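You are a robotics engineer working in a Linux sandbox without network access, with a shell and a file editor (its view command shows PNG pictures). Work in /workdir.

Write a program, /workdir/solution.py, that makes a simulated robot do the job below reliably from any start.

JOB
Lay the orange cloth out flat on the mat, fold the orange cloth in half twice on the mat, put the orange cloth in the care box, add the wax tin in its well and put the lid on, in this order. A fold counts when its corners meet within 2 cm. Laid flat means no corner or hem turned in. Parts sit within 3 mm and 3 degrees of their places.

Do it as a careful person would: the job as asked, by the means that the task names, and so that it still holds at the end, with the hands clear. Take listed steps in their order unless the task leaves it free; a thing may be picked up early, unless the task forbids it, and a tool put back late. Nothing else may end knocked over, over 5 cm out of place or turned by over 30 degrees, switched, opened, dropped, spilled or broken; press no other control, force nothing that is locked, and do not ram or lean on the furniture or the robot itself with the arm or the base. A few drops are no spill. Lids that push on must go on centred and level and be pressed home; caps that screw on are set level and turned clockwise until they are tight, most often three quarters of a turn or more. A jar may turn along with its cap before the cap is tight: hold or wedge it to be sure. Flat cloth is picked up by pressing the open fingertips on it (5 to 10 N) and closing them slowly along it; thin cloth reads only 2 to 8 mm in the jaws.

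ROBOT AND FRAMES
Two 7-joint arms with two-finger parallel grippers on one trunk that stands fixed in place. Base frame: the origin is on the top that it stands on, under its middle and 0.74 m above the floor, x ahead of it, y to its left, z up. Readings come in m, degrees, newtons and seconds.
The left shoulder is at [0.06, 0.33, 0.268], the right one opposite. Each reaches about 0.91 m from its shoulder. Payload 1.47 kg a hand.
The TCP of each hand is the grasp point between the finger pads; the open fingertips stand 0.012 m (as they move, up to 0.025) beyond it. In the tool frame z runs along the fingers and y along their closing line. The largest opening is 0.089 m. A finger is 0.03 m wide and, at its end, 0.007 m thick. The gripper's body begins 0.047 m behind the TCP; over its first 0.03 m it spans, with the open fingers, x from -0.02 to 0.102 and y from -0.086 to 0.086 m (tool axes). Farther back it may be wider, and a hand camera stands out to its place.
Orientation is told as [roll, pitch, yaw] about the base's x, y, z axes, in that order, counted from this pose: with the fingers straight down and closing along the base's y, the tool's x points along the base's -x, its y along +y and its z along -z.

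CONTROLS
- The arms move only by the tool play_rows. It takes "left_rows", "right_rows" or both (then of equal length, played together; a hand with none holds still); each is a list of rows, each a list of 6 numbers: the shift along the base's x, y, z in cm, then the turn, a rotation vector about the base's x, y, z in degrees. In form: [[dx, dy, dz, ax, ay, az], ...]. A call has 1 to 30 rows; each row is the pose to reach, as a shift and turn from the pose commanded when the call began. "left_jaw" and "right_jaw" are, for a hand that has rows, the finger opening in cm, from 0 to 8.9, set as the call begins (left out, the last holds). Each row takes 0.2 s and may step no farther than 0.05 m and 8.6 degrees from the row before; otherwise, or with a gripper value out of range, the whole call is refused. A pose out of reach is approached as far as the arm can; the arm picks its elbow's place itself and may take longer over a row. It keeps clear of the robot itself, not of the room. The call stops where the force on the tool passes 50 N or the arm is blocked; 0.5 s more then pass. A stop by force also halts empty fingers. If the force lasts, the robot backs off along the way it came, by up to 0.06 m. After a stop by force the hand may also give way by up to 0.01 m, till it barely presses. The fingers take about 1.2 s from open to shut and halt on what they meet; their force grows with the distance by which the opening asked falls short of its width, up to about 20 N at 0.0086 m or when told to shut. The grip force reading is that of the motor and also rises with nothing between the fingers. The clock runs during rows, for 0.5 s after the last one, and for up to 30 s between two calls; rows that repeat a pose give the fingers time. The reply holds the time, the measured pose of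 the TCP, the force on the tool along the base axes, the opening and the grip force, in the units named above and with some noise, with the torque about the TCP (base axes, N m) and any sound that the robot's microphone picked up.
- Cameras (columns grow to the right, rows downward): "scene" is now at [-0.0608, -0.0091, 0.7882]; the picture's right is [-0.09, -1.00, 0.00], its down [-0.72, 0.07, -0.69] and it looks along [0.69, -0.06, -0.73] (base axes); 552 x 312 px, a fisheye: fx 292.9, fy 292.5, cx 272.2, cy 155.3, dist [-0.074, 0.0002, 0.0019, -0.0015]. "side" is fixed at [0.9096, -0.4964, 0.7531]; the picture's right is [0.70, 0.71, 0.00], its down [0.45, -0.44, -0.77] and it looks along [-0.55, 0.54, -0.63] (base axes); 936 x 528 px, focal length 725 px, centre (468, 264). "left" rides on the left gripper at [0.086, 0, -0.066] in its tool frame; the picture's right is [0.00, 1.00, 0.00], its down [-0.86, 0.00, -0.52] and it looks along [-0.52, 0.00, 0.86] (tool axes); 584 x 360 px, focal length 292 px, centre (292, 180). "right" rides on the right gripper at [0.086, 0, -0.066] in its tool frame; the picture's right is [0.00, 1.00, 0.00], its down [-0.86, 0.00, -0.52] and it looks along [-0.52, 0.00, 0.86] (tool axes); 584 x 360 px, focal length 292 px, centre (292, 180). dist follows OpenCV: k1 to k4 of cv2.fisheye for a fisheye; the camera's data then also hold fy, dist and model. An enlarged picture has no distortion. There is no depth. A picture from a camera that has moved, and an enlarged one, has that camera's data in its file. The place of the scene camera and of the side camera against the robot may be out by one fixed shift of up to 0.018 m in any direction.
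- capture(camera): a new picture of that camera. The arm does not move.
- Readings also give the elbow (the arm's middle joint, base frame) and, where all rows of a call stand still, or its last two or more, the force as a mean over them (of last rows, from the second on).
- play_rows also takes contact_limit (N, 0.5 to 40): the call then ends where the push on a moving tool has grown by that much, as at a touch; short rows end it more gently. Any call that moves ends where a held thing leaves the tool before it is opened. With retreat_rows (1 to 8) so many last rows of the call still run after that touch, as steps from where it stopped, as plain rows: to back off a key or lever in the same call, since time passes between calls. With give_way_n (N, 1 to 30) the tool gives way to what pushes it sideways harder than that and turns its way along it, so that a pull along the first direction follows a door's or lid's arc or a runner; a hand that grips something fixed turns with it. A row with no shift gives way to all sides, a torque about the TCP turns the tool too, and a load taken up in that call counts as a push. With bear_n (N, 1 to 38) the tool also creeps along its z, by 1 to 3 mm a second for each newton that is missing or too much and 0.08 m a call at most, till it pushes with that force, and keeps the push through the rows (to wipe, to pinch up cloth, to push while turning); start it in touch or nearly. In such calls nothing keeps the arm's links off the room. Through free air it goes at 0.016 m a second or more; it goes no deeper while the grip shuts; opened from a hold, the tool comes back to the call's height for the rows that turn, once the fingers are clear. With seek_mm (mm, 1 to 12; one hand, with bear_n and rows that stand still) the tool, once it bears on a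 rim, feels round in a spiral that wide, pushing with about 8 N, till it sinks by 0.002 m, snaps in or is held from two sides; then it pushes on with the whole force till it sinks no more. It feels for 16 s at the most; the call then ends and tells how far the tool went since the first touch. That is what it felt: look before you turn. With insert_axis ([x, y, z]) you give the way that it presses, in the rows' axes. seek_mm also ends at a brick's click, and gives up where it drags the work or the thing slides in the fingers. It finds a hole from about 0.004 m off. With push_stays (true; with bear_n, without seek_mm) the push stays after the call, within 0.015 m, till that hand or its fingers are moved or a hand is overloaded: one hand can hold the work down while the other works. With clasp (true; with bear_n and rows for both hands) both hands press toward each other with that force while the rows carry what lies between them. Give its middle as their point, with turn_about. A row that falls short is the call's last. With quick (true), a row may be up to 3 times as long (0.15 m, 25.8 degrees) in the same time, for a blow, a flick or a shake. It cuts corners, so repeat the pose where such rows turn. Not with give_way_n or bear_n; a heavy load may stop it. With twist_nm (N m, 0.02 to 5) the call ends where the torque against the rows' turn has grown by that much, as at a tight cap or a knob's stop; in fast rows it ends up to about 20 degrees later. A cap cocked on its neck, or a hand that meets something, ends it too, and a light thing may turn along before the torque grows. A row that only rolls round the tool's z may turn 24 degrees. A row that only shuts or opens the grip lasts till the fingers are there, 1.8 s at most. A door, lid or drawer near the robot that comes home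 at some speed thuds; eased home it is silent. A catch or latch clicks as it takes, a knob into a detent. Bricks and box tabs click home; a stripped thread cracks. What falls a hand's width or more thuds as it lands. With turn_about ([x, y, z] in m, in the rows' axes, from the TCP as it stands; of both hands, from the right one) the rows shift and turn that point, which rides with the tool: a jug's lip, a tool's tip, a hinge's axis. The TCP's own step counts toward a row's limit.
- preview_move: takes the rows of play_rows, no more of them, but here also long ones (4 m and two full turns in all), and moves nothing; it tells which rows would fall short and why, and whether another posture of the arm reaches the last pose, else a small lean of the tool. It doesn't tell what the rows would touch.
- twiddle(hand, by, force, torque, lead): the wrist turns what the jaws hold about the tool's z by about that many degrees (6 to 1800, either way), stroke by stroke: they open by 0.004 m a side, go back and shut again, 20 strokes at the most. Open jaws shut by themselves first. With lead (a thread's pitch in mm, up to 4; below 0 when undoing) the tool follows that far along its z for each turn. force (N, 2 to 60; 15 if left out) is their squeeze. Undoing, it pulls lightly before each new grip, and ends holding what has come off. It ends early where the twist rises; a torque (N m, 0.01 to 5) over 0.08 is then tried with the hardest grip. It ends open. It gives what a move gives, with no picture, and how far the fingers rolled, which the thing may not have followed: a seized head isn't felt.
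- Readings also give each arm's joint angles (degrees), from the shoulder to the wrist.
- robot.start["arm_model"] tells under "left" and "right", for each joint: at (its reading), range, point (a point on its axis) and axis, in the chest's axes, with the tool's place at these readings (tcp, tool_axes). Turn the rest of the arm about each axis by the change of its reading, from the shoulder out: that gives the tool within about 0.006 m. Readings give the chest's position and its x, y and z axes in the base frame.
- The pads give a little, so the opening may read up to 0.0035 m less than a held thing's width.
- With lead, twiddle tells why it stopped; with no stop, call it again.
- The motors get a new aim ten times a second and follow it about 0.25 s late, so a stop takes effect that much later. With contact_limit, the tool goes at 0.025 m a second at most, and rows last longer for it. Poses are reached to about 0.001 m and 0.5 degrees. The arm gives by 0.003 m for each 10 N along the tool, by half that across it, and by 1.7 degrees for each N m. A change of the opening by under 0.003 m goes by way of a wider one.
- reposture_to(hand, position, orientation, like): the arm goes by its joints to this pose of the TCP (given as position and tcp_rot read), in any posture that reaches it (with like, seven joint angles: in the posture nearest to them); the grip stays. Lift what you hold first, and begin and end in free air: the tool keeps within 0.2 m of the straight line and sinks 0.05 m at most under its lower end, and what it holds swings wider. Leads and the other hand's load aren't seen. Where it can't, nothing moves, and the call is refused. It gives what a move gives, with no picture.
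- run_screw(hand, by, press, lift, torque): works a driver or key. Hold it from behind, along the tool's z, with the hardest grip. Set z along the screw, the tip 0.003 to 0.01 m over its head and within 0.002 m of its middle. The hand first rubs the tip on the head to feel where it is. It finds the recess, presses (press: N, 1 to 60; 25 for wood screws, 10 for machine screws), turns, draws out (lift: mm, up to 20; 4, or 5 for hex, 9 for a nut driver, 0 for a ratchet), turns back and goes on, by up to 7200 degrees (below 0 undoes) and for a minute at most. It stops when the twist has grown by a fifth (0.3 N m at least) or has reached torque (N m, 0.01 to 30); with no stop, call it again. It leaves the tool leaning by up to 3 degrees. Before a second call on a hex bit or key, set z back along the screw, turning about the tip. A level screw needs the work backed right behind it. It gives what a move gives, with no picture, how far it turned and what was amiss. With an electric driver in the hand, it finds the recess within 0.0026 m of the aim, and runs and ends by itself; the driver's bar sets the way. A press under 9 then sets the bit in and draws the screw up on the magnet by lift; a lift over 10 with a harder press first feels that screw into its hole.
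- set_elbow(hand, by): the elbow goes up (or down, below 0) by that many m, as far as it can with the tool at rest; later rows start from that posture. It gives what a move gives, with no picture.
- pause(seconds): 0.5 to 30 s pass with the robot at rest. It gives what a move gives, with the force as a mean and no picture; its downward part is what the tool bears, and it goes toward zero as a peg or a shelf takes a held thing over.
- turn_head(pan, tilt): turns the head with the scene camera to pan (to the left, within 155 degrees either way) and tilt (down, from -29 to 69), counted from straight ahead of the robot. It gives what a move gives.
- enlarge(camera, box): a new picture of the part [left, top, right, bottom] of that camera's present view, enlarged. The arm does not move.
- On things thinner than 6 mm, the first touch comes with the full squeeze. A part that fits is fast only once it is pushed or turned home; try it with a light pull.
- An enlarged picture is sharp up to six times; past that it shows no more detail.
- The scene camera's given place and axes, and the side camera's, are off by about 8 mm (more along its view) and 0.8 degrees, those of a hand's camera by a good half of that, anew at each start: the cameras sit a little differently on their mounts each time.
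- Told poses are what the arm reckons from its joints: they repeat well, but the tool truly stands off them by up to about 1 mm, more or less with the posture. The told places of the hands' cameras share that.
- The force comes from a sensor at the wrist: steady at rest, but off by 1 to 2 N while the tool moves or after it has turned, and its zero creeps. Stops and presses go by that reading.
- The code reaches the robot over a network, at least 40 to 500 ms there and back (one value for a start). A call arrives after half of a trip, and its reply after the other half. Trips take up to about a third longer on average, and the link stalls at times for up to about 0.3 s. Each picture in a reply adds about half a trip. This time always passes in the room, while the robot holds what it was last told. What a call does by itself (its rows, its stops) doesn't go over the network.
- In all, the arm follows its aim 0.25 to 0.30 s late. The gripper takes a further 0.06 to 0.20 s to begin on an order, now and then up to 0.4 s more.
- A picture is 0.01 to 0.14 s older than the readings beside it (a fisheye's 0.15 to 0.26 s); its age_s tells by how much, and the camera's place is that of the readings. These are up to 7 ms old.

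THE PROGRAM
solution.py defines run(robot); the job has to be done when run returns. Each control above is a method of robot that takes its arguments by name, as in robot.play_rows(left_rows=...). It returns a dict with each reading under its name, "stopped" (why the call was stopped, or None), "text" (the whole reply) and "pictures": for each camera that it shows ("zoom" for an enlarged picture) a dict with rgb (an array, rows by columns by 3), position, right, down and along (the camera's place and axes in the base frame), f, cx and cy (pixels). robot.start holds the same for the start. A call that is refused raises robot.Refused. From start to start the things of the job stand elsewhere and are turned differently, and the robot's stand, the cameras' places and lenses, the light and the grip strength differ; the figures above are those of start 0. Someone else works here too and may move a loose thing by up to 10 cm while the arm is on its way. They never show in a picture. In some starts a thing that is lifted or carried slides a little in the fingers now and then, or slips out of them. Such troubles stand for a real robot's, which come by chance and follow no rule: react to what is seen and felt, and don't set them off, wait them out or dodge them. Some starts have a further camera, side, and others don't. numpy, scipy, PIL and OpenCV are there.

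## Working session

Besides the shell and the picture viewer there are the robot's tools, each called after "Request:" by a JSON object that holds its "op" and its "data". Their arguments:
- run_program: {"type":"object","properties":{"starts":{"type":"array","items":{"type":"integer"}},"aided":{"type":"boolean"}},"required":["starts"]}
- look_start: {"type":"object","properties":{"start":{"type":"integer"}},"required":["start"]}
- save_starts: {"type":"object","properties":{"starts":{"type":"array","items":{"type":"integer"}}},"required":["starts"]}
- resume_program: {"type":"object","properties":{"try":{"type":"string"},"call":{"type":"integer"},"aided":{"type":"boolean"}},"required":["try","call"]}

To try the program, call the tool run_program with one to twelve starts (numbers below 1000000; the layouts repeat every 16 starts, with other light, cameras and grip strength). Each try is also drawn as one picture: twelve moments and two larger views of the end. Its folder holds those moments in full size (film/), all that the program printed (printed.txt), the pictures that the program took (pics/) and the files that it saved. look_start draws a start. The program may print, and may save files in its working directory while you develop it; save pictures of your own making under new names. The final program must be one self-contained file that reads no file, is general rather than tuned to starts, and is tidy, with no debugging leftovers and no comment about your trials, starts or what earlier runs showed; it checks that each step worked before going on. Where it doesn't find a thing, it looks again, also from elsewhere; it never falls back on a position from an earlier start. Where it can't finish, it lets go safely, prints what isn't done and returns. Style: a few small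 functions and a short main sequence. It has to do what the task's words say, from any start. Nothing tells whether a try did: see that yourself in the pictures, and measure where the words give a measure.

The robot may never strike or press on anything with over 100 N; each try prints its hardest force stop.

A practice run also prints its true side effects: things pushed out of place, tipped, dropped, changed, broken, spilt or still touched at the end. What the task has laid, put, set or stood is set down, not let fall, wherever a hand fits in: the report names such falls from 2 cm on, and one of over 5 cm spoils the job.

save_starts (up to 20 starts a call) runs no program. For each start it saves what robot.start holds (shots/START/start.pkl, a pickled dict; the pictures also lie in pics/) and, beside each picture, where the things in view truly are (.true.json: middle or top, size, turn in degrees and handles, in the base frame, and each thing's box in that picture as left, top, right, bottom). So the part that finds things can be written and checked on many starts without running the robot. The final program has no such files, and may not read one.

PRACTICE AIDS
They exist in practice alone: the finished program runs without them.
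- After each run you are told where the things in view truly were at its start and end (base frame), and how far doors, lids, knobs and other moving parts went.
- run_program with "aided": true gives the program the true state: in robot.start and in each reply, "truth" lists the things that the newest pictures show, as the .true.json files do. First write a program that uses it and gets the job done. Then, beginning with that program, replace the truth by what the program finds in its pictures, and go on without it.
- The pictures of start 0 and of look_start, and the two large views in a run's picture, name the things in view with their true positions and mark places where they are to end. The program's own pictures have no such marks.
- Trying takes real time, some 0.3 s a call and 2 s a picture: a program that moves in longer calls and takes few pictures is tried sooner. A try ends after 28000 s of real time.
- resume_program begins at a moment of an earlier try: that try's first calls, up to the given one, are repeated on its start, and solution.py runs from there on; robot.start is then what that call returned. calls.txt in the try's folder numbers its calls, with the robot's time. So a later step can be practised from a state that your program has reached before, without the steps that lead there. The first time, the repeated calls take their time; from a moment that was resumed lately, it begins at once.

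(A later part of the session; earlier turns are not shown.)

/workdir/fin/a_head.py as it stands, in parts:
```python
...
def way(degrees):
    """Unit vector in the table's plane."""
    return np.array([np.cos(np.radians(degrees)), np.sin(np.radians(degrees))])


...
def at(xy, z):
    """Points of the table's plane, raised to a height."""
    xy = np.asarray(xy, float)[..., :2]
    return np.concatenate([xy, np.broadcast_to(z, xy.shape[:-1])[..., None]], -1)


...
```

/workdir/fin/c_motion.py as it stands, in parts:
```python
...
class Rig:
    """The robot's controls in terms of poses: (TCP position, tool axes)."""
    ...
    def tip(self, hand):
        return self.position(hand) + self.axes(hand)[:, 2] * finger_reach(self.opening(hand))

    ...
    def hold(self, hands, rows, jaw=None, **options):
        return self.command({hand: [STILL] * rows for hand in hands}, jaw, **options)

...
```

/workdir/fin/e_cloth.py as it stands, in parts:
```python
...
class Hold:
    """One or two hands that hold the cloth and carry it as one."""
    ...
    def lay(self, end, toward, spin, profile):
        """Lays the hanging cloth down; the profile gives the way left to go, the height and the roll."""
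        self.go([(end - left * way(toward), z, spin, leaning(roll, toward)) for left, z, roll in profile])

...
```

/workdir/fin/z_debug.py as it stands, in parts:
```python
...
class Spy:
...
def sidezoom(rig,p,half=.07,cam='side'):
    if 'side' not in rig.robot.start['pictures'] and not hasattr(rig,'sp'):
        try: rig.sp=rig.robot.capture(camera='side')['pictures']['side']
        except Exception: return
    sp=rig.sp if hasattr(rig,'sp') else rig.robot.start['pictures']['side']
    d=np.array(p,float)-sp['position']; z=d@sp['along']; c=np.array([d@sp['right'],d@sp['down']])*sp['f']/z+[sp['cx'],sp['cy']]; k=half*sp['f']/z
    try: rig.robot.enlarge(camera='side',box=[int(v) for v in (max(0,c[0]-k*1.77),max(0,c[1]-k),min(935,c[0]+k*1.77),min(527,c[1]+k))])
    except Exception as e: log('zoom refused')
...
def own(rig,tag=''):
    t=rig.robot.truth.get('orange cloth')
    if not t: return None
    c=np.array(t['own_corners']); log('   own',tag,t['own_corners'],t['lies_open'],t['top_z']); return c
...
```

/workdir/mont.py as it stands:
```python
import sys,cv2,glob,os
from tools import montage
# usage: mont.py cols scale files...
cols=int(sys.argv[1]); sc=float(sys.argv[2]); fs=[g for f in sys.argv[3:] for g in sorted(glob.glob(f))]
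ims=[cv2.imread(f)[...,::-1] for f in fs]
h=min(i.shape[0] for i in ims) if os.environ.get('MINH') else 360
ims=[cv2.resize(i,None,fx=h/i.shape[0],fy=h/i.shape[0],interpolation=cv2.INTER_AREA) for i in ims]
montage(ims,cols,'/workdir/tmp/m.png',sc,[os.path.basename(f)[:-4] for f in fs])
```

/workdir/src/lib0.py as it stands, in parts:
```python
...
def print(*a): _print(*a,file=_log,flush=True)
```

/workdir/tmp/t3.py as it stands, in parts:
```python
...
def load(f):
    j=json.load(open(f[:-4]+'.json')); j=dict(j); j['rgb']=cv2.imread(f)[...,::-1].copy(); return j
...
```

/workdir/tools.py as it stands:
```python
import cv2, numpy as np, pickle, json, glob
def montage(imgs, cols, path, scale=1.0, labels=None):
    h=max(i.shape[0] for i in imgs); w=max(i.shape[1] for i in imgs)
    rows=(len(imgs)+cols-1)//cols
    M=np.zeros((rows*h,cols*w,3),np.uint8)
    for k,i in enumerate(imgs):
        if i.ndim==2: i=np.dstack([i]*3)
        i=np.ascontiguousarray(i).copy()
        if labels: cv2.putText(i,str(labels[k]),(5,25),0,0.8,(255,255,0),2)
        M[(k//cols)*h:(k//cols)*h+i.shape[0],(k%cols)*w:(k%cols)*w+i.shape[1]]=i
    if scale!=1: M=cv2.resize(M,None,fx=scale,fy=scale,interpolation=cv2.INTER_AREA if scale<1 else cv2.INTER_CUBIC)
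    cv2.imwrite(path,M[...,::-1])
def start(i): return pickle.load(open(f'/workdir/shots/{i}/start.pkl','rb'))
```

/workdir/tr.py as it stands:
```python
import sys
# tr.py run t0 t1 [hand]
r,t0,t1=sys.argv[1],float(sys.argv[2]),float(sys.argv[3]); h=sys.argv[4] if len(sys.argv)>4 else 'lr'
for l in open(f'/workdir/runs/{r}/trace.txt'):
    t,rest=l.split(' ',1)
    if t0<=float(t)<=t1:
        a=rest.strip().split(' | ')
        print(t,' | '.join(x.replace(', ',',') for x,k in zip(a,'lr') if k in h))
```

View /workdir/tmp/m.png

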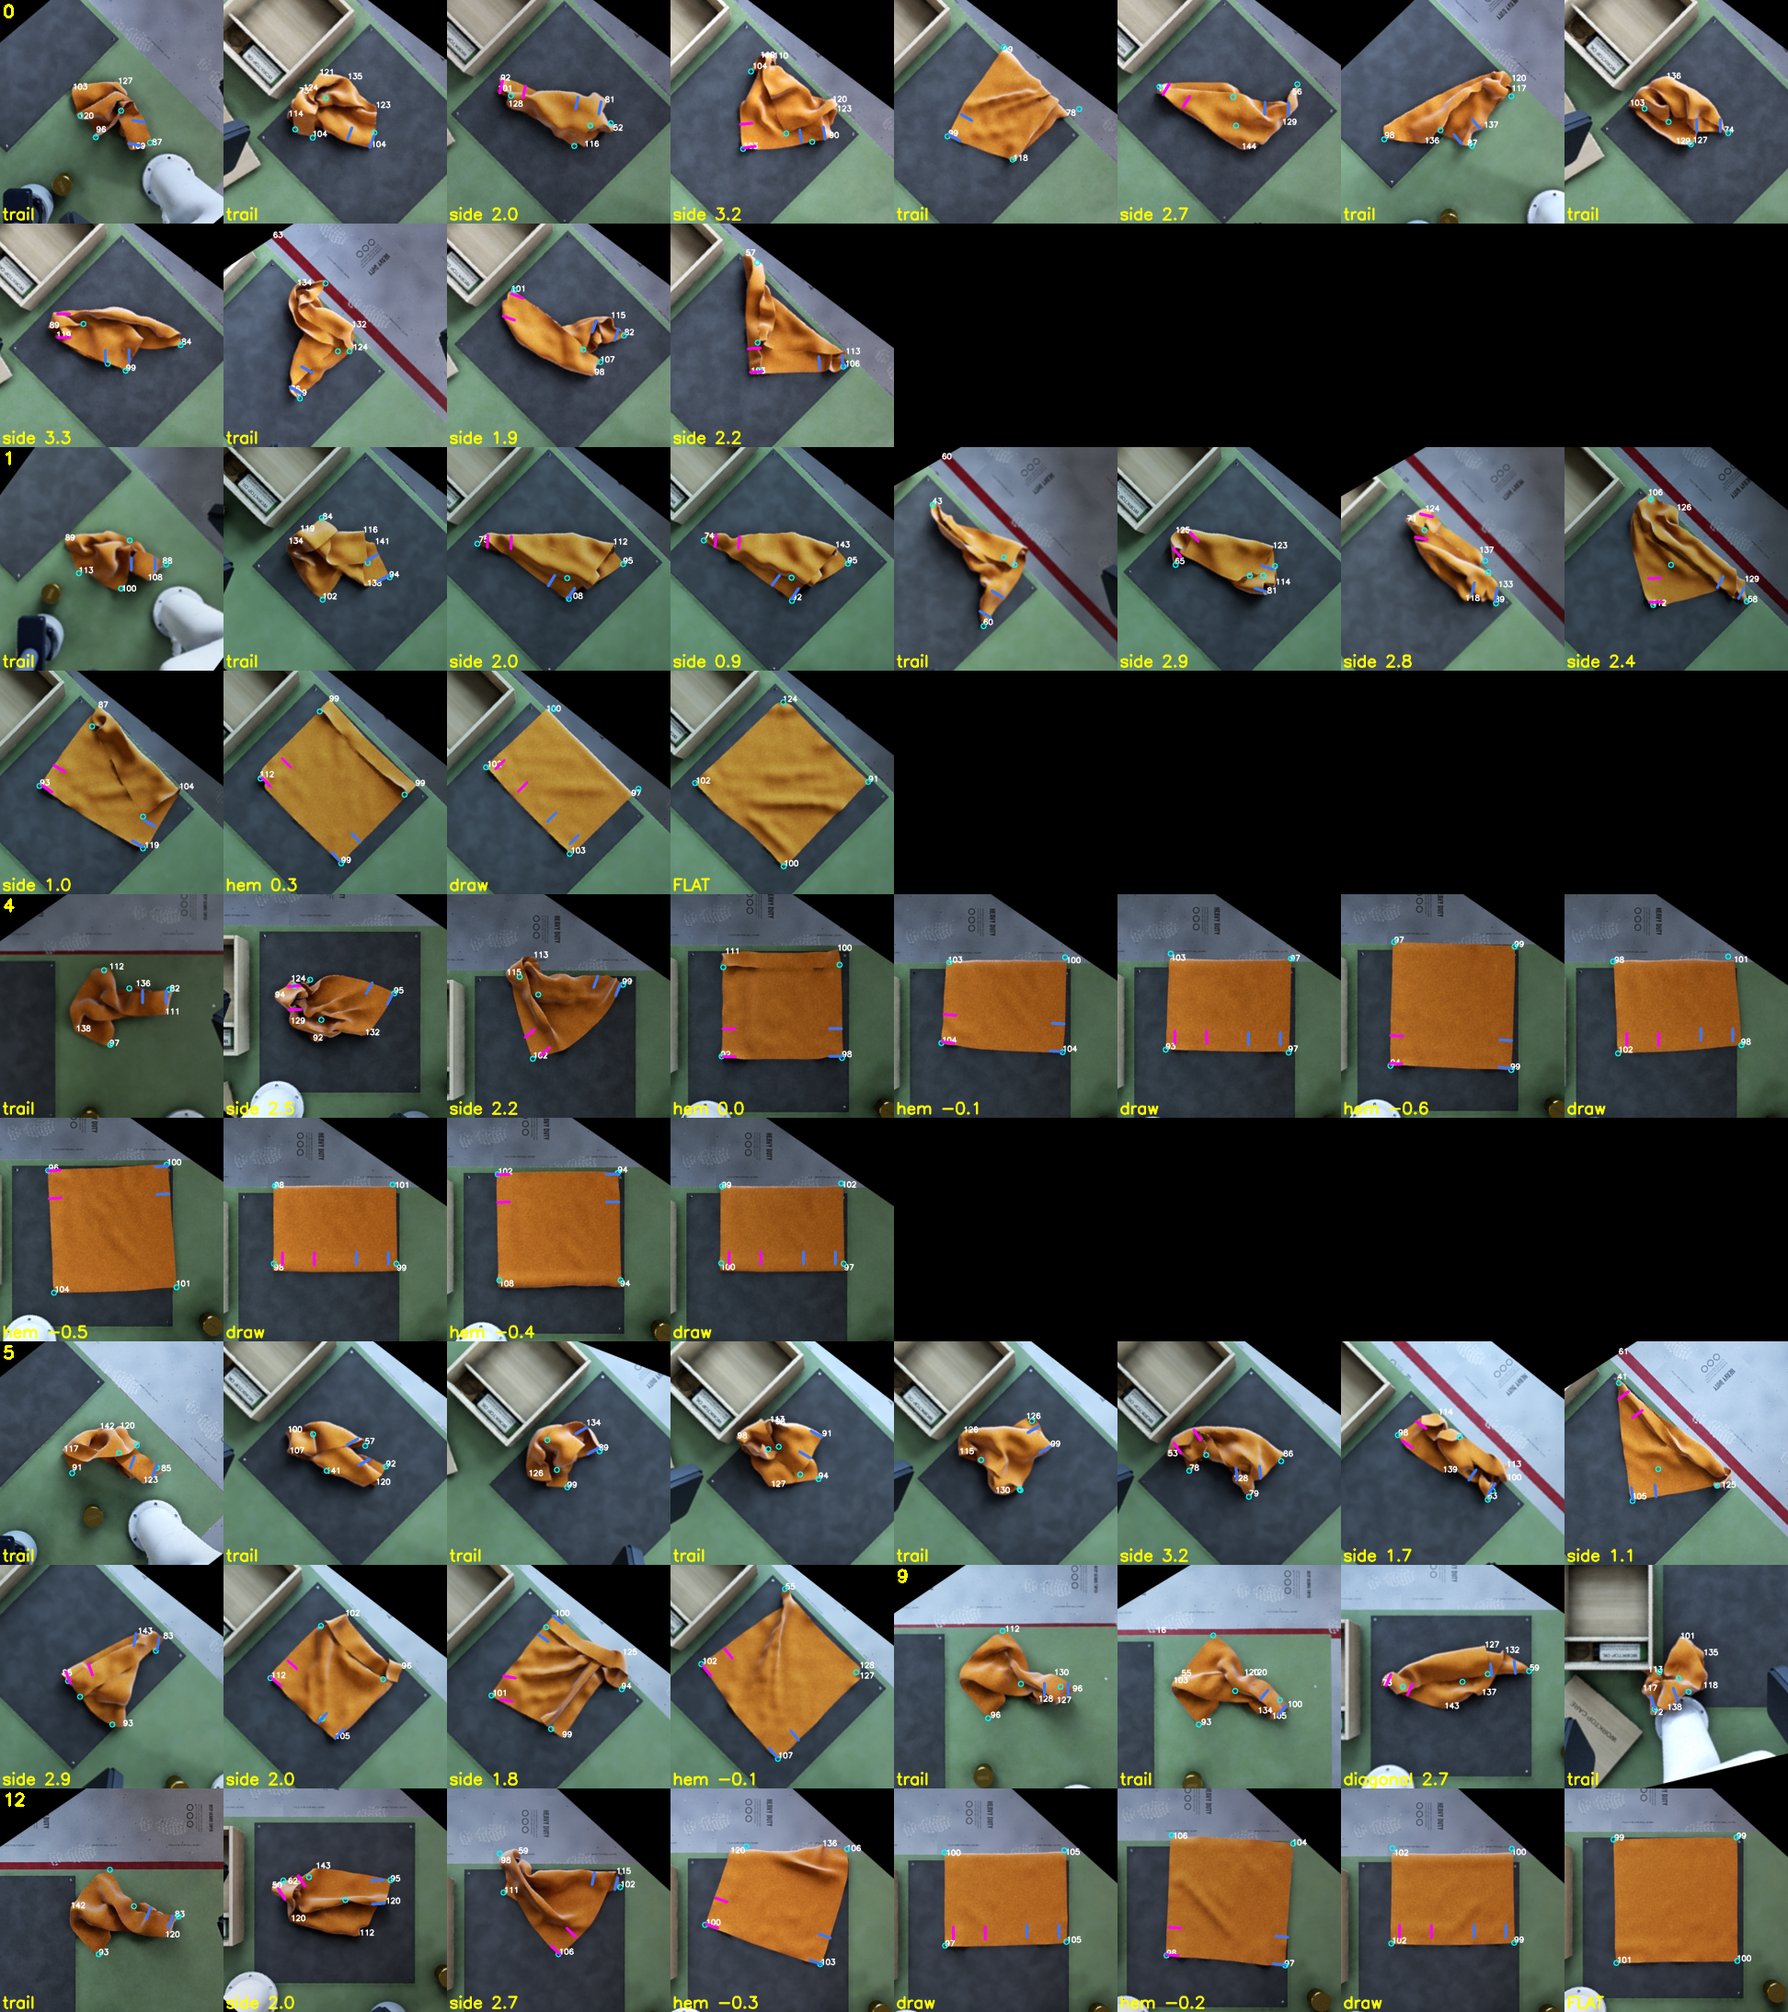

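```bash
cd /workdir && python3 tr.py 027_start5 45 75 r | cut -c1-170; echo; python3 tr.py 027_start9 44 56 r | cut -c1-170;  python3 tr.py 027_start9 118 170 | cut -c1-300; grep -v '^   own' runs/027_start4/log.txt | tail -32 | cut -c1-200
```

```text
47.1 [0.2165,-0.3086,0.0318] [0.2,-22.0,160.3] F[-0.1,-1.8,10.0] o0.0036 q[-11.2,-19.5,13.2,172.8,15.7,48.3,7.4] #19
49.1 [0.2137,-0.308,0.2286] [0.1,-22.0,160.3] F[-0.1,-0.3,-0.5] o0.0036 q[-11.6,-47.8,7.3,153.3,9.8,96.0,11.2] #20
51.9 [0.3009,-0.1861,0.4752] [-0.2,0.0,-127.1] F[0.0,0.0,-0.8] o0.0036 q[11.6,-30.7,11.0,102.7,6.0,107.5,-29.9] #21
56.4 [0.4614,0.202,0.0412] [0.0,-0.1,-127.2] F[-0.5,-2.4,3.6] o0.0036 q[37.9,54.1,23.6,71.0,-22.1,59.5,11.2] #22
58.6 [0.4615,0.2019,0.0411] [0.0,-0.1,-127.2] F[0.0,-0.2,0.0] o0.0396 q[37.9,54.1,23.6,71.0,-22.1,59.4,11.1] #23
60.3 [0.4605,0.2022,0.1403] [0.0,-0.1,-127.2] F[-0.1,-0.2,0.0] o0.0396 q[38.0,47.2,25.1,66.2,-19.2,70.6,9.5] #24
65.4 [0.2998,-0.4501,0.2999] [0.1,0.4,159.9] F[0.0,-0.2,-0.5] o0.0396 q[-20.8,-42.7,-4.1,140.9,-2.9,81.4,-3.3] #25
69.0 [0.3005,-0.4499,0.2998] [0.2,0.3,160.0] F[0.0,-0.3,-0.5] o0.0396 q[-20.7,-42.5,-4.0,140.8,-2.9,81.3,-3.2] #26
73.0 [0.3005,-0.45,0.2998] [0.2,0.3,160.0] F[0.1,-0.2,-0.3] o0.0396 q[-20.7,-42.5,-4.0,140.8,-2.9,81.3,-3.3] #28

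49.4 [0.3535,-0.2887,0.0298] [-0.1,0.4,-179.8] F[0.4,-0.2,9.2] o0.0053 q[-5.5,-6.6,14.6,164.6,4.7,21.4,4.5] #19
50.6 [0.3531,-0.2884,0.075] [0.2,0.7,-179.8] F[1.2,1.0,1.4] o0.0 q[-3.9,-17.6,13.6,163.6,7.0,33.2,3.0] #20
53.3 [0.3219,-0.126,0.4726] [0.2,-0.6,-113.0] F[0.1,-0.6,0.1] o0.0 q[18.3,-21.7,13.8,96.5,4.7,104.9,-34.7] #21
123.8 [0.3198,0.3062,0.0302] [-0.3,0.6,156.1] F[0.6,4.4,9.0] o0.0036 q[-5.4,-13.7,13.1,171.5,8.2,21.4,-24.1] | [0.3568,0.0567,0.0307] [0.6,-0.4,5.6] F[0.1,0.2,9.9] o0.0024 q[42.4,21.9,10.0,125.2,-6.6,32.6,-128.4] #48
125.0 [0.3125,0.3021,0.0911] [-0.1,0.3,155.6] F[0.4,-0.3,1.4] o0.0027 q[-3.0,-31.2,11.4,170.0,9.0,40.8,-24.6] | [0.3485,0.0571,0.0911] [0.2,-0.3,5.7] F[0.5,2.1,3.3] o0.0009 q[40.7,13.8,12.8,124.6,-4.6,41.7,-129.0] #49
131.7 [0.2349,0.3148,0.2001] [0.0,0.0,152.1] F[-0.2,0.0,0.0] o0.0027 q[-1.5,-67.9,5.1,167.3,4.8,80.6,-28.2] | [0.2571,0.0122,0.198] [-0.4,0.4,2.0] F[-0.1,0.4,-0.4] o0.0 q[43.0,-12.4,16.2,134.6,4.2,57.9,-125.4] #50
138.3 [0.1606,0.3266,0.3099] [0.1,-0.3,148.7] F[0.3,0.1,-0.4] o0.0027 q[-1.1,-78.4,0.9,150.6,0.9,108.2,-31.9] | [0.1664,-0.0297,0.3083] [-0.3,0.4,-2.0] F[0.2,-0.3,0.0] o0.0 q[47.5,-33.0,17.4,132.1,9.7,80.3,-117.5] #51
140.8 [0.138,0.3302,0.343] [0.1,-0.3,147.7] F[-0.3,0.2,-0.4] o0.0027 q[-0.5,-78.5,0.1,144.1,0.0,114.7,-32.7] | [0.1398,-0.0431,0.3412] [-0.3,0.3,-3.0] F[-0.2,0.5,0.3] o0.0 q[48.6,-37.2,17.6,129.1,10.7,87.2,-114.7] #52
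142.5 [0.1383,0.3304,0.3201] [0.1,-0.3,147.8] F[-0.3,-0.3,0.0] o0.0027 q[-0.4,-81.5,0.1,148.7,0.0,113.1,-32.6] | [0.1393,-0.0405,0.3091] [-0.3,0.3,-3.0] F[-0.2,0.1,0.5] o0.0 q[49.2,-37.4,18.5,134.5,11.4,82.0,-114.6] #53
144.1 [0.1383,0.3304,0.3201] [0.1,-0.3,147.8] F[-0.3,-0.2,0.4] o0.0296 q[-0.4,-81.5,0.1,148.7,0.0,113.1,-32.6] | [0.1393,-0.0405,0.309] [-0.3,0.3,-3.0] F[0.0,-0.2,0.3] o0.0299 q[49.2,-37.4,18.5,134.5,11.4,82.0,-114.6] #54
146.1 [0.1885,0.3298,0.4203] [0.1,-0.3,147.8] F[0.0,-0.1,0.3] o0.0296 q[-0.7,-60.3,0.3,126.6,0.2,114.0,-32.8] | [0.1898,-0.0401,0.4086] [-0.3,0.3,-3.1] F[-0.2,0.5,-0.1] o0.0299 q[46.2,-29.2,13.2,113.4,6.6,95.5,-118.6] #55
151.8 [0.1884,0.3297,0.42] [0.1,-0.3,147.8] F[-0.1,-0.2,0.0] o0.0296 q[-0.8,-60.3,0.3,126.6,0.2,114.0,-32.8] | [0.2991,-0.4504,0.3003] [-0.3,-0.1,160.2] F[-1.1,-0.2,-0.7] o0.0299 q[-21.3,-42.3,-4.0,140.5,-2.4,81.9,-4.2] #56
153.4 [0.2826,0.1749,0.4432] [0.1,25.7,144.8] F[0.2,-0.3,0.1] o0.0884 q[1.4,-59.9,12.7,131.4,21.7,83.9,-22.8] | [0.2994,-0.4502,0.3003] [-0.2,-0.1,160.4] F[-1.2,0.3,-0.7] o0.0299 q[-21.2,-42.3,-3.9,140.5,-2.5,81.9,-4.2] #57
155.7 [0.256,0.3768,0.4428] [0.0,26.5,-166.4] F[-0.1,0.0,0.4] o0.0884 q[-21.4,-69.9,1.9,135.5,4.8,88.1,-5.8] | [0.2994,-0.4501,0.3003] [-0.2,-0.1,160.4] F[-1.4,0.2,-0.6] o0.0299 q[-21.2,-42.3,-3.9,140.5,-2.5,81.9,-4.2] #59
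157.6 [0.3301,0.4496,0.3002] [0.2,-0.4,-160.3] F[-0.2,0.2,0.2] o0.0884 q[-26.2,-36.0,1.7,136.8,1.1,79.6,-5.3] | [0.2993,-0.4502,0.3003] [-0.2,-0.1,160.4] F[-1.4,0.3,-1.0] o0.0299 q[-21.2,-42.3,-3.9,140.5,-2.5,81.8,-4.2] #61
164.2 [0.3303,0.4497,0.3] [0.0,-0.1,-160.3] F[-0.2,-0.1,0.1] o0.0884 q[-26.2,-36.2,1.7,137.1,1.1,79.3,-5.3] | [0.1912,0.3364,0.1275] [0.1,1.8,-162.4] F[-1.1,0.1,-0.6] o0.05 q[61.7,52.1,31.7,62.2,-27.6,71.7,74.0] #62
#5 call 79 t 211 draw share 0.746
   quad [0.298  0.2213 0.2948 0.2163] [0.0027 0.0024 0.0025 0.0025]
   drawn [(array([0.2108, 0.2392, 0.0087]), [0.7, -0.4, 0.8], 0.07), (array([0.2142, 0.0628, 0.0045]), [5.6, -1.0, 7.4], 0.0708)] 223.5
   STOP #85 224.6 stopped in row 3 (right hand): the held thing left the tool; the commanded pose is now the measured one
#6 call 89 t 233 hem -0.6 share 1.014
   quad [0.2946 0.3    0.2965 0.2975] [0.0033 0.0034 0.0029 0.0016]
   pinch [(array([0.246 , 0.2815, 0.0102]), [-1.2, -1.5, 7.7], 0.0028), (array([0.2362, 0.0198, 0.0044]), [2.0, -0.2, 7.8], 0.0028)] 249.8
   STOP #96 254.3 stopped in row 3 (right hand): the force on the tool changed by as much as was asked; the commanded pose now lies on the row's lin
   span 0.2578919021247391 0.26576616507922496
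   taut [(array([0.2198, 0.2801, 0.3177]), [0.2, -0.2, -0.2], 0.0028), (array([0.2189, 0.0094, 0.3165]), [-0.5, 0.1, -0.4], 0.0028)] 254.3
#7 call 102 t 272 draw share 0.732
   quad [0.2246 0.2995 0.2077 0.2916] [0.0046 0.0045 0.0035 0.0031]
   drawn [(array([0.2033, 0.2131, 0.0078]), [1.0, -0.1, 0.8], 0.07), (array([0.2205, 0.0366, 0.0046]), [4.5, 0.3, 6.7], 0.0708)] 282.6
#8 call 111 t 290 hem -0.5 share 1.008
   quad [0.2987 0.2968 0.3    0.2903] [0.0045 0.0055 0.0026 0.0016]
   pinch [(array([0.439 , 0.2716, 0.0042]), [-4.8, -0.5, 8.9], 0.0025), (array([0.4534, 0.0131, 0.0044]), [1.0, -0.1, 10.0], 0.0028)] 305.1
   STOP #118 309.4 stopped in row 3 (left hand): the force on the tool changed by as much as was asked; the commanded pose now lies on the row's line
   span 0.25486116022159233 0.2631770299633944
   taut [(array([0.2229, 0.279 , 0.3181]), [-0.3, -2.2, 0.4], 0.0025), (array([0.2174, 0.0109, 0.3145]), [-0.1, 2.1, -0.4], 0.0028)] 309.4
#9 call 124 t 326 draw share 0.698
   quad [0.2049 0.2994 0.2042 0.2955] [0.0041 0.0034 0.0025 0.0027]
   drawn [(array([0.2108, 0.2304, 0.0099]), [0.4, -0.1, 0.3], 0.0697), (array([0.2149, 0.0526, 0.0051]), [5.0, 0.4, 6.1], 0.0708)] 338.4
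#10 call 133 t 346 hem -0.4 share 0.940
   quad [0.2791 0.2973 0.2739 0.2949] [0.0049 0.001  0.0028 0.0043]
   pinch [(array([0.4494, 0.2774, 0.0044]), [-2.0, -0.1, 9.4], 0.0039), (array([0.4495, 0.0167, 0.0044]), [-3.3, 0.0, 9.1], 0.0045)] 360.6
   STOP #140 364.9 stopped in row 3 (left hand): the force on the tool changed by as much as was asked; the commanded pose now lies on the row's line
   span 0.25665700510727346 0.2619553783389641
   taut [(array([0.2198, 0.2784, 0.3163]), [0.0, -1.5, -0.5], 0.0025), (array([0.2201, 0.0115, 0.3165]), [-0.2, 1.3, -0.1], 0.0028)] 364.9
#11 call 146 t 381 draw share 0.696
   quad [0.203  0.3009 0.203  0.295 ] [0.0037 0.0032 0.002  0.002 ]
   drawn [(array([0.2098, 0.2342, 0.0099]), [0.4, -0.1, 0.0], 0.07), (array([0.2149, 0.0549, 0.0048]), [4.7, -0.4, 7.1], 0.0703)] 393.7
TROUBLE the cloth did not come to lie flat
```

View /workdir/runs/027_start5/film.png

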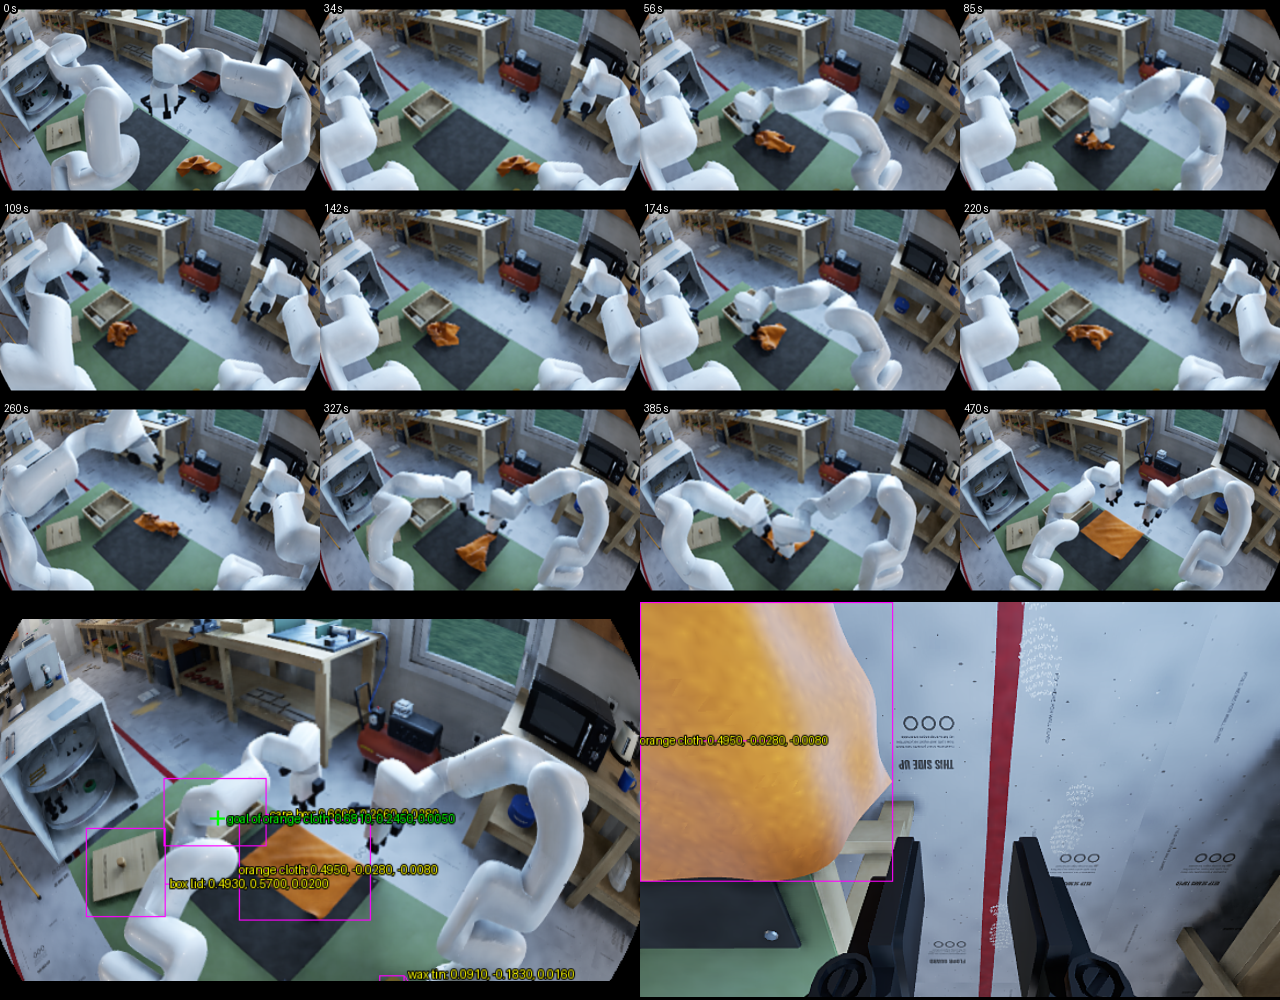

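```bash
cd /workdir && python3 tr.py 027_start4 212 226 l | cut -c1-170; python3 tr.py 027_start12 169 182 | cut -c1-300; python3 - <<'EOF'
import pickle
s=pickle.load(open('/workdir/shots/0/start.pkl','rb'))
print([j['range'] for j in s['arm_model']['left']['joints']] if 'joints' in s['arm_model']['left'] else s['arm_model']['left'])
EOF
grep -h "pinch\|STOP" runs/007_start*/log.txt | cut -c1-150 | head -70
cat > src/g2.py <<'EOF'
def shot(rig,p,half=.25):
    sidezoom(rig,p,half); own(rig)
def run(robot):
    rig=Rig(Spy(robot)); rig.hold(['right'],1); h='right'
    p=rig.tip(h); shot(rig,at(p,.25)); rig.hold([h],8); shot(rig,at(p,.25))
    end=np.array([.4614,.202]); toward=67.5; H=Hold(rig,[h],True)
    for prof in ((.36,.38,0),(.2,.2,0),(.07,.07,0),(0,.015,0)):
        H.lay(end,toward,0,[prof]); shot(rig,at(end-.2*way(toward),.18))
EOF
./mk.sh fin/a_head.py fin/b_vision.py fin/c_motion.py fin/d_find.py fin/e_cloth.py fin/z_debug.py src/g2.py; sed -n 18,24p runs/027_start5/calls.txt | cut -c1-100
```

```text
216.3 [0.3224,0.2381,0.117] [0.2,-15.9,179.6] F[0.0,0.2,0.0] o0.07 q[-11.6,-17.0,27.6,150.3,13.3,61.1,5.4]
217.4 [0.3224,0.2389,0.0661] [-0.1,-16.1,-179.8] F[0.0,0.0,-0.1] o0.07 q[-12.3,-8.2,29.2,153.3,10.9,49.9,7.9]
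219.8 [0.3212,0.2388,0.0284] [-0.1,-16.0,-179.8] F[0.1,-0.4,0.1] o0.07 q[-12.8,-0.5,29.5,154.7,7.2,41.2,10.7]
220.8 [0.3212,0.2389,0.0258] [-0.3,-15.8,-179.7] F[0.9,0.4,4.6] o0.0703 q[-12.7,0.0,29.5,154.9,6.6,40.5,11.5]
223.5 [0.2159,0.2392,0.0267] [-0.1,-15.8,-179.9] F[0.7,-0.4,0.8] o0.07 q[-0.7,-21.2,30.8,173.3,26.6,42.8,4.8]
224.6 [0.2163,0.2381,0.0577] [0.0,-15.5,-180.0] F[1.0,-0.4,1.2] o0.07 q[0.8,-30.7,28.3,172.3,25.6,53.1,5.2]
225.9 [0.2146,0.2401,0.1256] [0.0,-15.7,-179.8] F[0.3,0.0,0.6] o0.07 q[0.9,-44.8,22.8,167.2,21.1,72.4,6.2]
172.2 [0.3111,0.1751,0.1157] [0.0,-10.1,-180.0] F[-0.3,0.2,0.2] o0.0698 q[-42.6,-45.7,68.3,149.4,46.9,72.2,-9.5] | [0.3143,-0.0032,0.113] [0.1,0.0,180.0] F[0.1,-0.2,0.1] o0.0698 q[-2.8,-0.7,54.9,138.2,0.8,42.3,51.6] #67
174.1 [0.3108,0.1761,0.0657] [0.0,-10.1,-180.0] F[-0.2,0.4,0.4] o0.0698 q[-48.7,-41.8,79.9,151.9,52.8,62.9,-11.8] | [0.3114,-0.0007,0.0637] [0.1,0.0,180.0] F[0.4,-0.1,-0.1] o0.0698 q[-1.8,11.0,53.6,139.7,-15.8,34.8,64.3] #68
176.4 [0.3106,0.1759,0.0277] [0.0,-10.2,-180.0] F[-0.2,-0.4,-0.3] o0.0698 q[-56.5,-39.7,91.4,152.3,58.2,56.3,-14.4] | [0.3125,-0.0018,0.0252] [0.1,0.0,180.0] F[-0.2,-0.4,-0.4] o0.0698 q[4.5,18.5,45.4,139.6,-26.9,30.0,72.1] #69
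177.5 [0.3106,0.1756,0.0249] [-0.3,-10.0,-179.8] F[-0.6,0.5,4.9] o0.071 q[-56.9,-39.7,92.4,152.3,58.6,55.7,-14.2] | [0.3123,-0.0016,0.0231] [0.3,0.0,179.9] F[-1.9,-2.4,7.1] o0.0714 q[5.1,18.9,44.8,139.3,-27.6,30.0,72.7] #70
180.6 [0.2351,0.1198,0.0492] [6.8,-5.9,174.0] F[1.0,2.4,0.0] o0.0694 q[-21.0,-42.4,74.4,162.5,66.3,56.2,-8.8] | [0.2197,-0.0094,0.0225] [-3.6,0.9,178.1] F[-0.4,-2.9,2.8] o0.071 q[5.6,7.3,54.2,154.9,-16.6,17.8,76.9] #71
182.0 [0.233,0.1215,0.1461] [6.3,-6.1,174.1] F[0.1,2.7,0.2] o0.0694 q[-13.5,-55.8,53.0,157.6,50.8,77.0,-2.0] | [0.2199,-0.011,0.1213] [-2.6,1.0,178.0] F[-0.1,-2.8,-0.4] o0.0694 q[13.6,-21.2,50.8,150.6,24.6,43.0,46.7] #72
{'at': [65.38, -35.09, -26.94, 125.26, -15.14, 86.91, -136.37], 'range': [[-175.0, 175.0], [-116.0, 118.0], [-175.0, 175.0], [-3.0, 181.0], [-175.0, 175.0], [-95.0, 178.0], [-175.0, 175.0]], 'point': [[0.06, 0.33, 0.0], [0.06, 0.33, 0.0], [-0.0102, 0.4831, 0.2398], [0.0274, 0.4582, 0.2667], [0.2918, 0.234, 0.3229], [0.2918, 0.234, 0.3229], [0.3468, 0.1816, 0.2259]], 'axis': [[0.0, 0.0, -1.0], [0.9091, 0.4166, 0.0], [0.2395, -0.5226, -0.8183], [0.656, 0.7084, -0.2604], [-0.7227, 0.689, 0.054], [0.6901, 0.7238, 0.0003], [-0.0001, -0.0004, 1.0]], 'slides': [False, False, False, False, False, False, False], 'tcp': [0.3468, 0.1817, 0.0761], 'tool_axes': [[-1.0, 0.0, -0.0001], [0.0, 1.0, 0.0004], [0.0001, 0.0004, -1.0]]}
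  pinch [(np.float64(0.0225), 8.3)] [(np.float64(0.0272), 4.3, 0.0031)] 17.2
  pinch [(np.float64(0.0293), 6.2)] [(np.float64(0.0326), 7.7, 0.004)] 40.9
  pinch [(np.float64(0.0273), 7.4)] [(np.float64(0.0295), 5.4, 0.0047)] 63.4
  pinch [(np.float64(0.0272), 6.3)] [(np.float64(0.0295), 5.6, 0.0047)] 86.2
  pinch [(np.float64(0.0293), 6.3)] [(np.float64(0.032), 6.4, 0.0047)] 105.8
  pinch [(np.float64(0.0272), 8.4)] [(np.float64(0.0295), 6.3, 0.0031)] 126.0
  pinch [(np.float64(0.0228), 8.3)] [(np.float64(0.027), 7.4, 0.0033)] 15.3
  pinch [(np.float64(0.0245), 5.9)] [(np.float64(0.028), 5.9, 0.0029)] 41.3
   STOP stopped in row 4 (right hand): the arm was blocked (hand on the other arm); the commanded pose is now the measured one
  pinch [(np.float64(0.4117), 1.7), (np.float64(0.1009), -0.7)] [(np.float64(0.4067), -0.5, 0.0), (np.float64(0.0893), -0.6, 0.0)] 65.0
  pinch [(np.float64(0.0284), 5.7), (np.float64(0.0297), 6.1)] [(np.float64(0.0304), 6.1, 0.0035), (np.float64(0.0326), 5.6, 0.004)] 86.9
   STOP stopped in row 2 (right hand): the force on the tool changed by as much as was asked; the commanded pose now lies on the row's line, as far al
  pinch [(np.float64(0.0289), 6.4), (np.float64(0.028), 6.6)] [(np.float64(0.0334), 6.8, 0.0077), (np.float64(0.0299), 5.6, 0.0)] 116.1
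  pinch [(np.float64(0.0277), 6.0), (np.float64(0.0286), 6.8)] [(np.float64(0.0296), 6.7, 0.0035), (np.float64(0.0318), 7.5, 0.0033)] 133.8
   STOP stopped in row 3 (left hand): the force on the tool changed by as much as was asked; the commanded pose now lies on the row's line, as far alo
  pinch [(np.float64(0.0269), 5.3)] [(np.float64(0.034), 6.0, 0.0047)] 12.4
  pinch [(np.float64(0.0279), 5.4)] [(np.float64(0.0298), 5.8, 0.0032)] 42.5
  pinch [(np.float64(0.0296), 5.5), (np.float64(0.0287), 6.9)] [(np.float64(0.0315), 6.1, 0.0072), (np.float64(0.0305), 5.6, 0.0029)] 71.4
   STOP stopped in row 2 (left hand): the force on the tool changed by as much as was asked; the commanded pose now lies on the row's line, as far alo
  pinch [(np.float64(0.0298), 6.5), (np.float64(0.0288), 7.1)] [(np.float64(0.0316), 5.0, 0.0061), (np.float64(0.0307), 4.7, 0.0022)] 98.2
   STOP stopped in row 2 (right hand): the force on the tool changed by as much as was asked; the commanded pose now lies on the row's line, as far al
  pinch [(np.float64(0.0282), 4.2), (np.float64(0.028), 5.8)] [(np.float64(0.0297), 4.2, 0.0029), (np.float64(0.0289), 5.8, 0.0)] 129.8
  pinch [(np.float64(0.0283), 4.6), (np.float64(0.0282), 6.6)] [(np.float64(0.0299), 7.4, 0.0094), (np.float64(0.0297), 6.6, 0.0101)] 147.1
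   STOP stopped in row 4 (right hand): the held thing left the tool; the commanded pose is now the measured one
  pinch [(np.float64(0.0254), 3.3)] [(np.float64(0.0287), 3.5, 0.0032)] 16.2
  pinch [(np.float64(0.0275), 6.4)] [(np.float64(0.0295), 6.7, 0.0016)] 43.2
  pinch [(np.float64(0.0274), 7.8)] [(np.float64(0.0303), 7.8, 0.002)] 66.8
  pinch [(np.float64(0.0279), 6.3)] [(np.float64(0.0308), 6.5, 0.0032)] 88.0
   STOP stopped in row 5 (left hand): the force on the tool passed its limit at 63 N (the readings are from after the stop) (hand on the other arm); t
  pinch [(np.float64(0.4096), 1.8), (np.float64(0.1029), 2.3)] [(np.float64(0.4111), -0.1, 0.0), (np.float64(0.0976), 2.4, 0.0)] 107.7
   STOP stopped in row 3 (left hand): the arm was blocked (arm near the other arm); the commanded pose is now the measured one
   STOP stopped in row 1 (left hand): the arm was blocked (arm near the other arm); the commanded pose is now the measured one
  pinch [(np.float64(0.042), 11.4)] [(np.float64(0.0344), 4.0, 0.0)] 119.9
  pinch [(np.float64(0.022), 3.9)] [(np.float64(0.0272), 4.6, 0.0064)] 14.2
  pinch [(np.float64(0.0267), 5.2)] [(np.float64(0.0295), 6.2, 0.0031)] 42.0
  pinch [(np.float64(0.0281), 7.3), (np.float64(0.0283), 6.4)] [(np.float64(0.0307), 5.5, 0.0036), (np.float64(0.0301), 5.9, 0.0031)] 71.2
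   STOP stopped in row 4 (right hand): the force on the tool changed by as much as was asked; the commanded pose now lies on the row's line, as far al
  pinch [(np.float64(0.0282), 5.6), (np.float64(0.0279), 5.7)] [(np.float64(0.0294), 15.3, 0.0028), (np.float64(0.0305), 4.7, 0.0028)] 100.3
   STOP stopped in row 2 (right hand): the force on the tool changed by as much as was asked; the commanded pose now lies on the row's line, as far al
  pinch [(np.float64(0.0282), 6.3), (np.float64(0.0281), 6.9)] [(np.float64(0.0294), 5.6, 0.0028), (np.float64(0.0299), 6.5, 0.0084)] 126.5
   STOP stopped in row 2 (right hand): the force on the tool changed by as much as was asked; the commanded pose now lies on the row's line, as far al
   STOP stopped in row 1 (left hand): the held thing left the tool; the commanded pose is now the measured one
  pinch [(np.float64(0.0288), 6.3), (np.float64(0.0282), 6.7)] [(np.float64(0.0294), 0.9, 0.0), (np.float64(0.0299), 1.0, 0.0031)] 153.2
  pinch [(np.float64(0.021), 3.9)] [(np.float64(0.0247), 5.8, 0.002)] 16.6
  pinch [(np.float64(0.0275), 5.6)] [(np.float64(0.0309), 6.1, 0.0024)] 41.9
  pinch [(np.float64(0.0296), 6.9), (np.float64(0.0286), 5.4)] [(np.float64(0.0332), 5.7, 0.0065), (np.float64(0.0292), 6.7, 0.0)] 71.7
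  pinch [(np.float64(0.0302), 4.7), (np.float64(0.0285), 5.5)] [(np.float64(0.0336), 5.8, 0.0036), (np.float64(0.0301), 4.8, 0.0044)] 93.7
   STOP stopped in row 5 (left hand): the force on the tool changed by as much as was asked; the commanded pose now lies on the row's line, as far alo
  pinch [(np.float64(0.0282), 6.1), (np.float64(0.0285), 5.5)] [(np.float64(0.0293), 4.4, 0.0032), (np.float64(0.0321), 6.6, 0.0116)] 126.1
   STOP stopped in row 3 (right hand): the force on the tool changed by as much as was asked; the commanded pose now lies on the row's line, as far al
  pinch [(np.float64(0.0278), 6.3), (np.float64(0.0282), 5.0)] [(np.float64(0.0296), 5.9, 0.0027), (np.float64(0.0297), 5.8, 0.0024)] 157.8
   STOP stopped in row 2 (left hand): the force on the tool changed by as much as was asked; the commanded pose now lies on the row's line, as far alo
09:37:42
18 44.4 s play_rows
19 47.1 s play_rows
20 49.1 s play_rows
21 51.9 s play_rows
22 56.4 s play_rows
23 58.6 s play_rows
24 60.3 s play_rows
```

Request:
{"op": "resume_program", "data": {"try": "027_start5", "call": 21, "aided": true}}

```text
start 5: the program ran to its end; ended at 65 s after 13 calls; force stops 0; side effects: care cloth is still touched; picture: runs/028_start5/film.png
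truly, at the start (base frame, m): orange cloth middle [0.236, -0.235, 0.024], its own corners [[0.205, -0.338, 0.001], [0.241, -0.246, 0.006], [0.192, -0.133, 0.001], [0.259, -0.289, 0.027]], 19% lying open; mat top [0.403, 0.064, 0.003], turned 45.0 degrees; care box top [0.681, 0.245, 0.005], turned 45.0 degrees; wax tin middle [0.091, -0.183, 0.016], turned 107.0 degrees; box lid middle [0.493, 0.57, 0.02], turned -161.0 degrees; oil flask middle [0.57, 0.312, 0.018], turned 45.0 degrees; care box middle [0.66, 0.266, 0.028], turned 45.0 degrees
truly, at the end (base frame, m): orange cloth middle [0.436, 0.108, 0.017], its own corners [[0.48, 0.169, 0.029], [0.456, 0.025, 0.015], [0.376, -0.023, 0.004], [0.406, 0.098, 0.005]], 23% lying open; mat top [0.403, 0.064, 0.003], turned 45.0 degrees; care box top [0.681, 0.245, 0.005], turned 45.0 degrees; wax tin middle [0.091, -0.183, 0.016], turned 107.0 degrees; box lid middle [0.493, 0.57, 0.02], turned -161.0 degrees; oil flask middle [0.57, 0.312, 0.018], turned 45.0 degrees; care box middle [0.66, 0.266, 0.028], turned 45.0 degrees
```

```bash
cd /workdir; cat runs/028_start5/log.txt; ls runs/028_start5/pics; python3 mont.py 3 1 'runs/028_start5/pics/*zoom.png'
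```

```text
   own  [[0.316, -0.204, 0.415], [0.303, -0.199, 0.255], [0.329, -0.168, 0.154], [0.352, -0.132, 0.28]] 0.13 0.469
   own  [[0.316, -0.204, 0.415], [0.304, -0.198, 0.255], [0.325, -0.162, 0.154], [0.352, -0.131, 0.281]] 0.13 0.469
   own  [[0.338, -0.148, 0.345], [0.325, -0.147, 0.186], [0.338, -0.11, 0.083], [0.374, -0.08, 0.208]] 0.12 0.399
   own  [[0.4, 0.0, 0.165], [0.386, -0.008, 0.007], [0.38, -0.036, 0.004], [0.409, 0.084, 0.028]] 0.12 0.22
   own  [[0.45, 0.106, 0.04], [0.409, 0.001, 0.004], [0.38, -0.035, 0.004], [0.396, 0.097, 0.004]] 0.21 0.088
   own  [[0.48, 0.169, 0.029], [0.456, 0.025, 0.015], [0.376, -0.023, 0.004], [0.406, 0.098, 0.005]] 0.23 0.048
031_side.json
031_side.png
032_zoom.json
032_zoom.png
034_zoom.json
034_zoom.png
036_zoom.json
036_zoom.png
039_zoom.json
039_zoom.png
041_zoom.json
041_zoom.png
043_zoom.json
043_zoom.png
```

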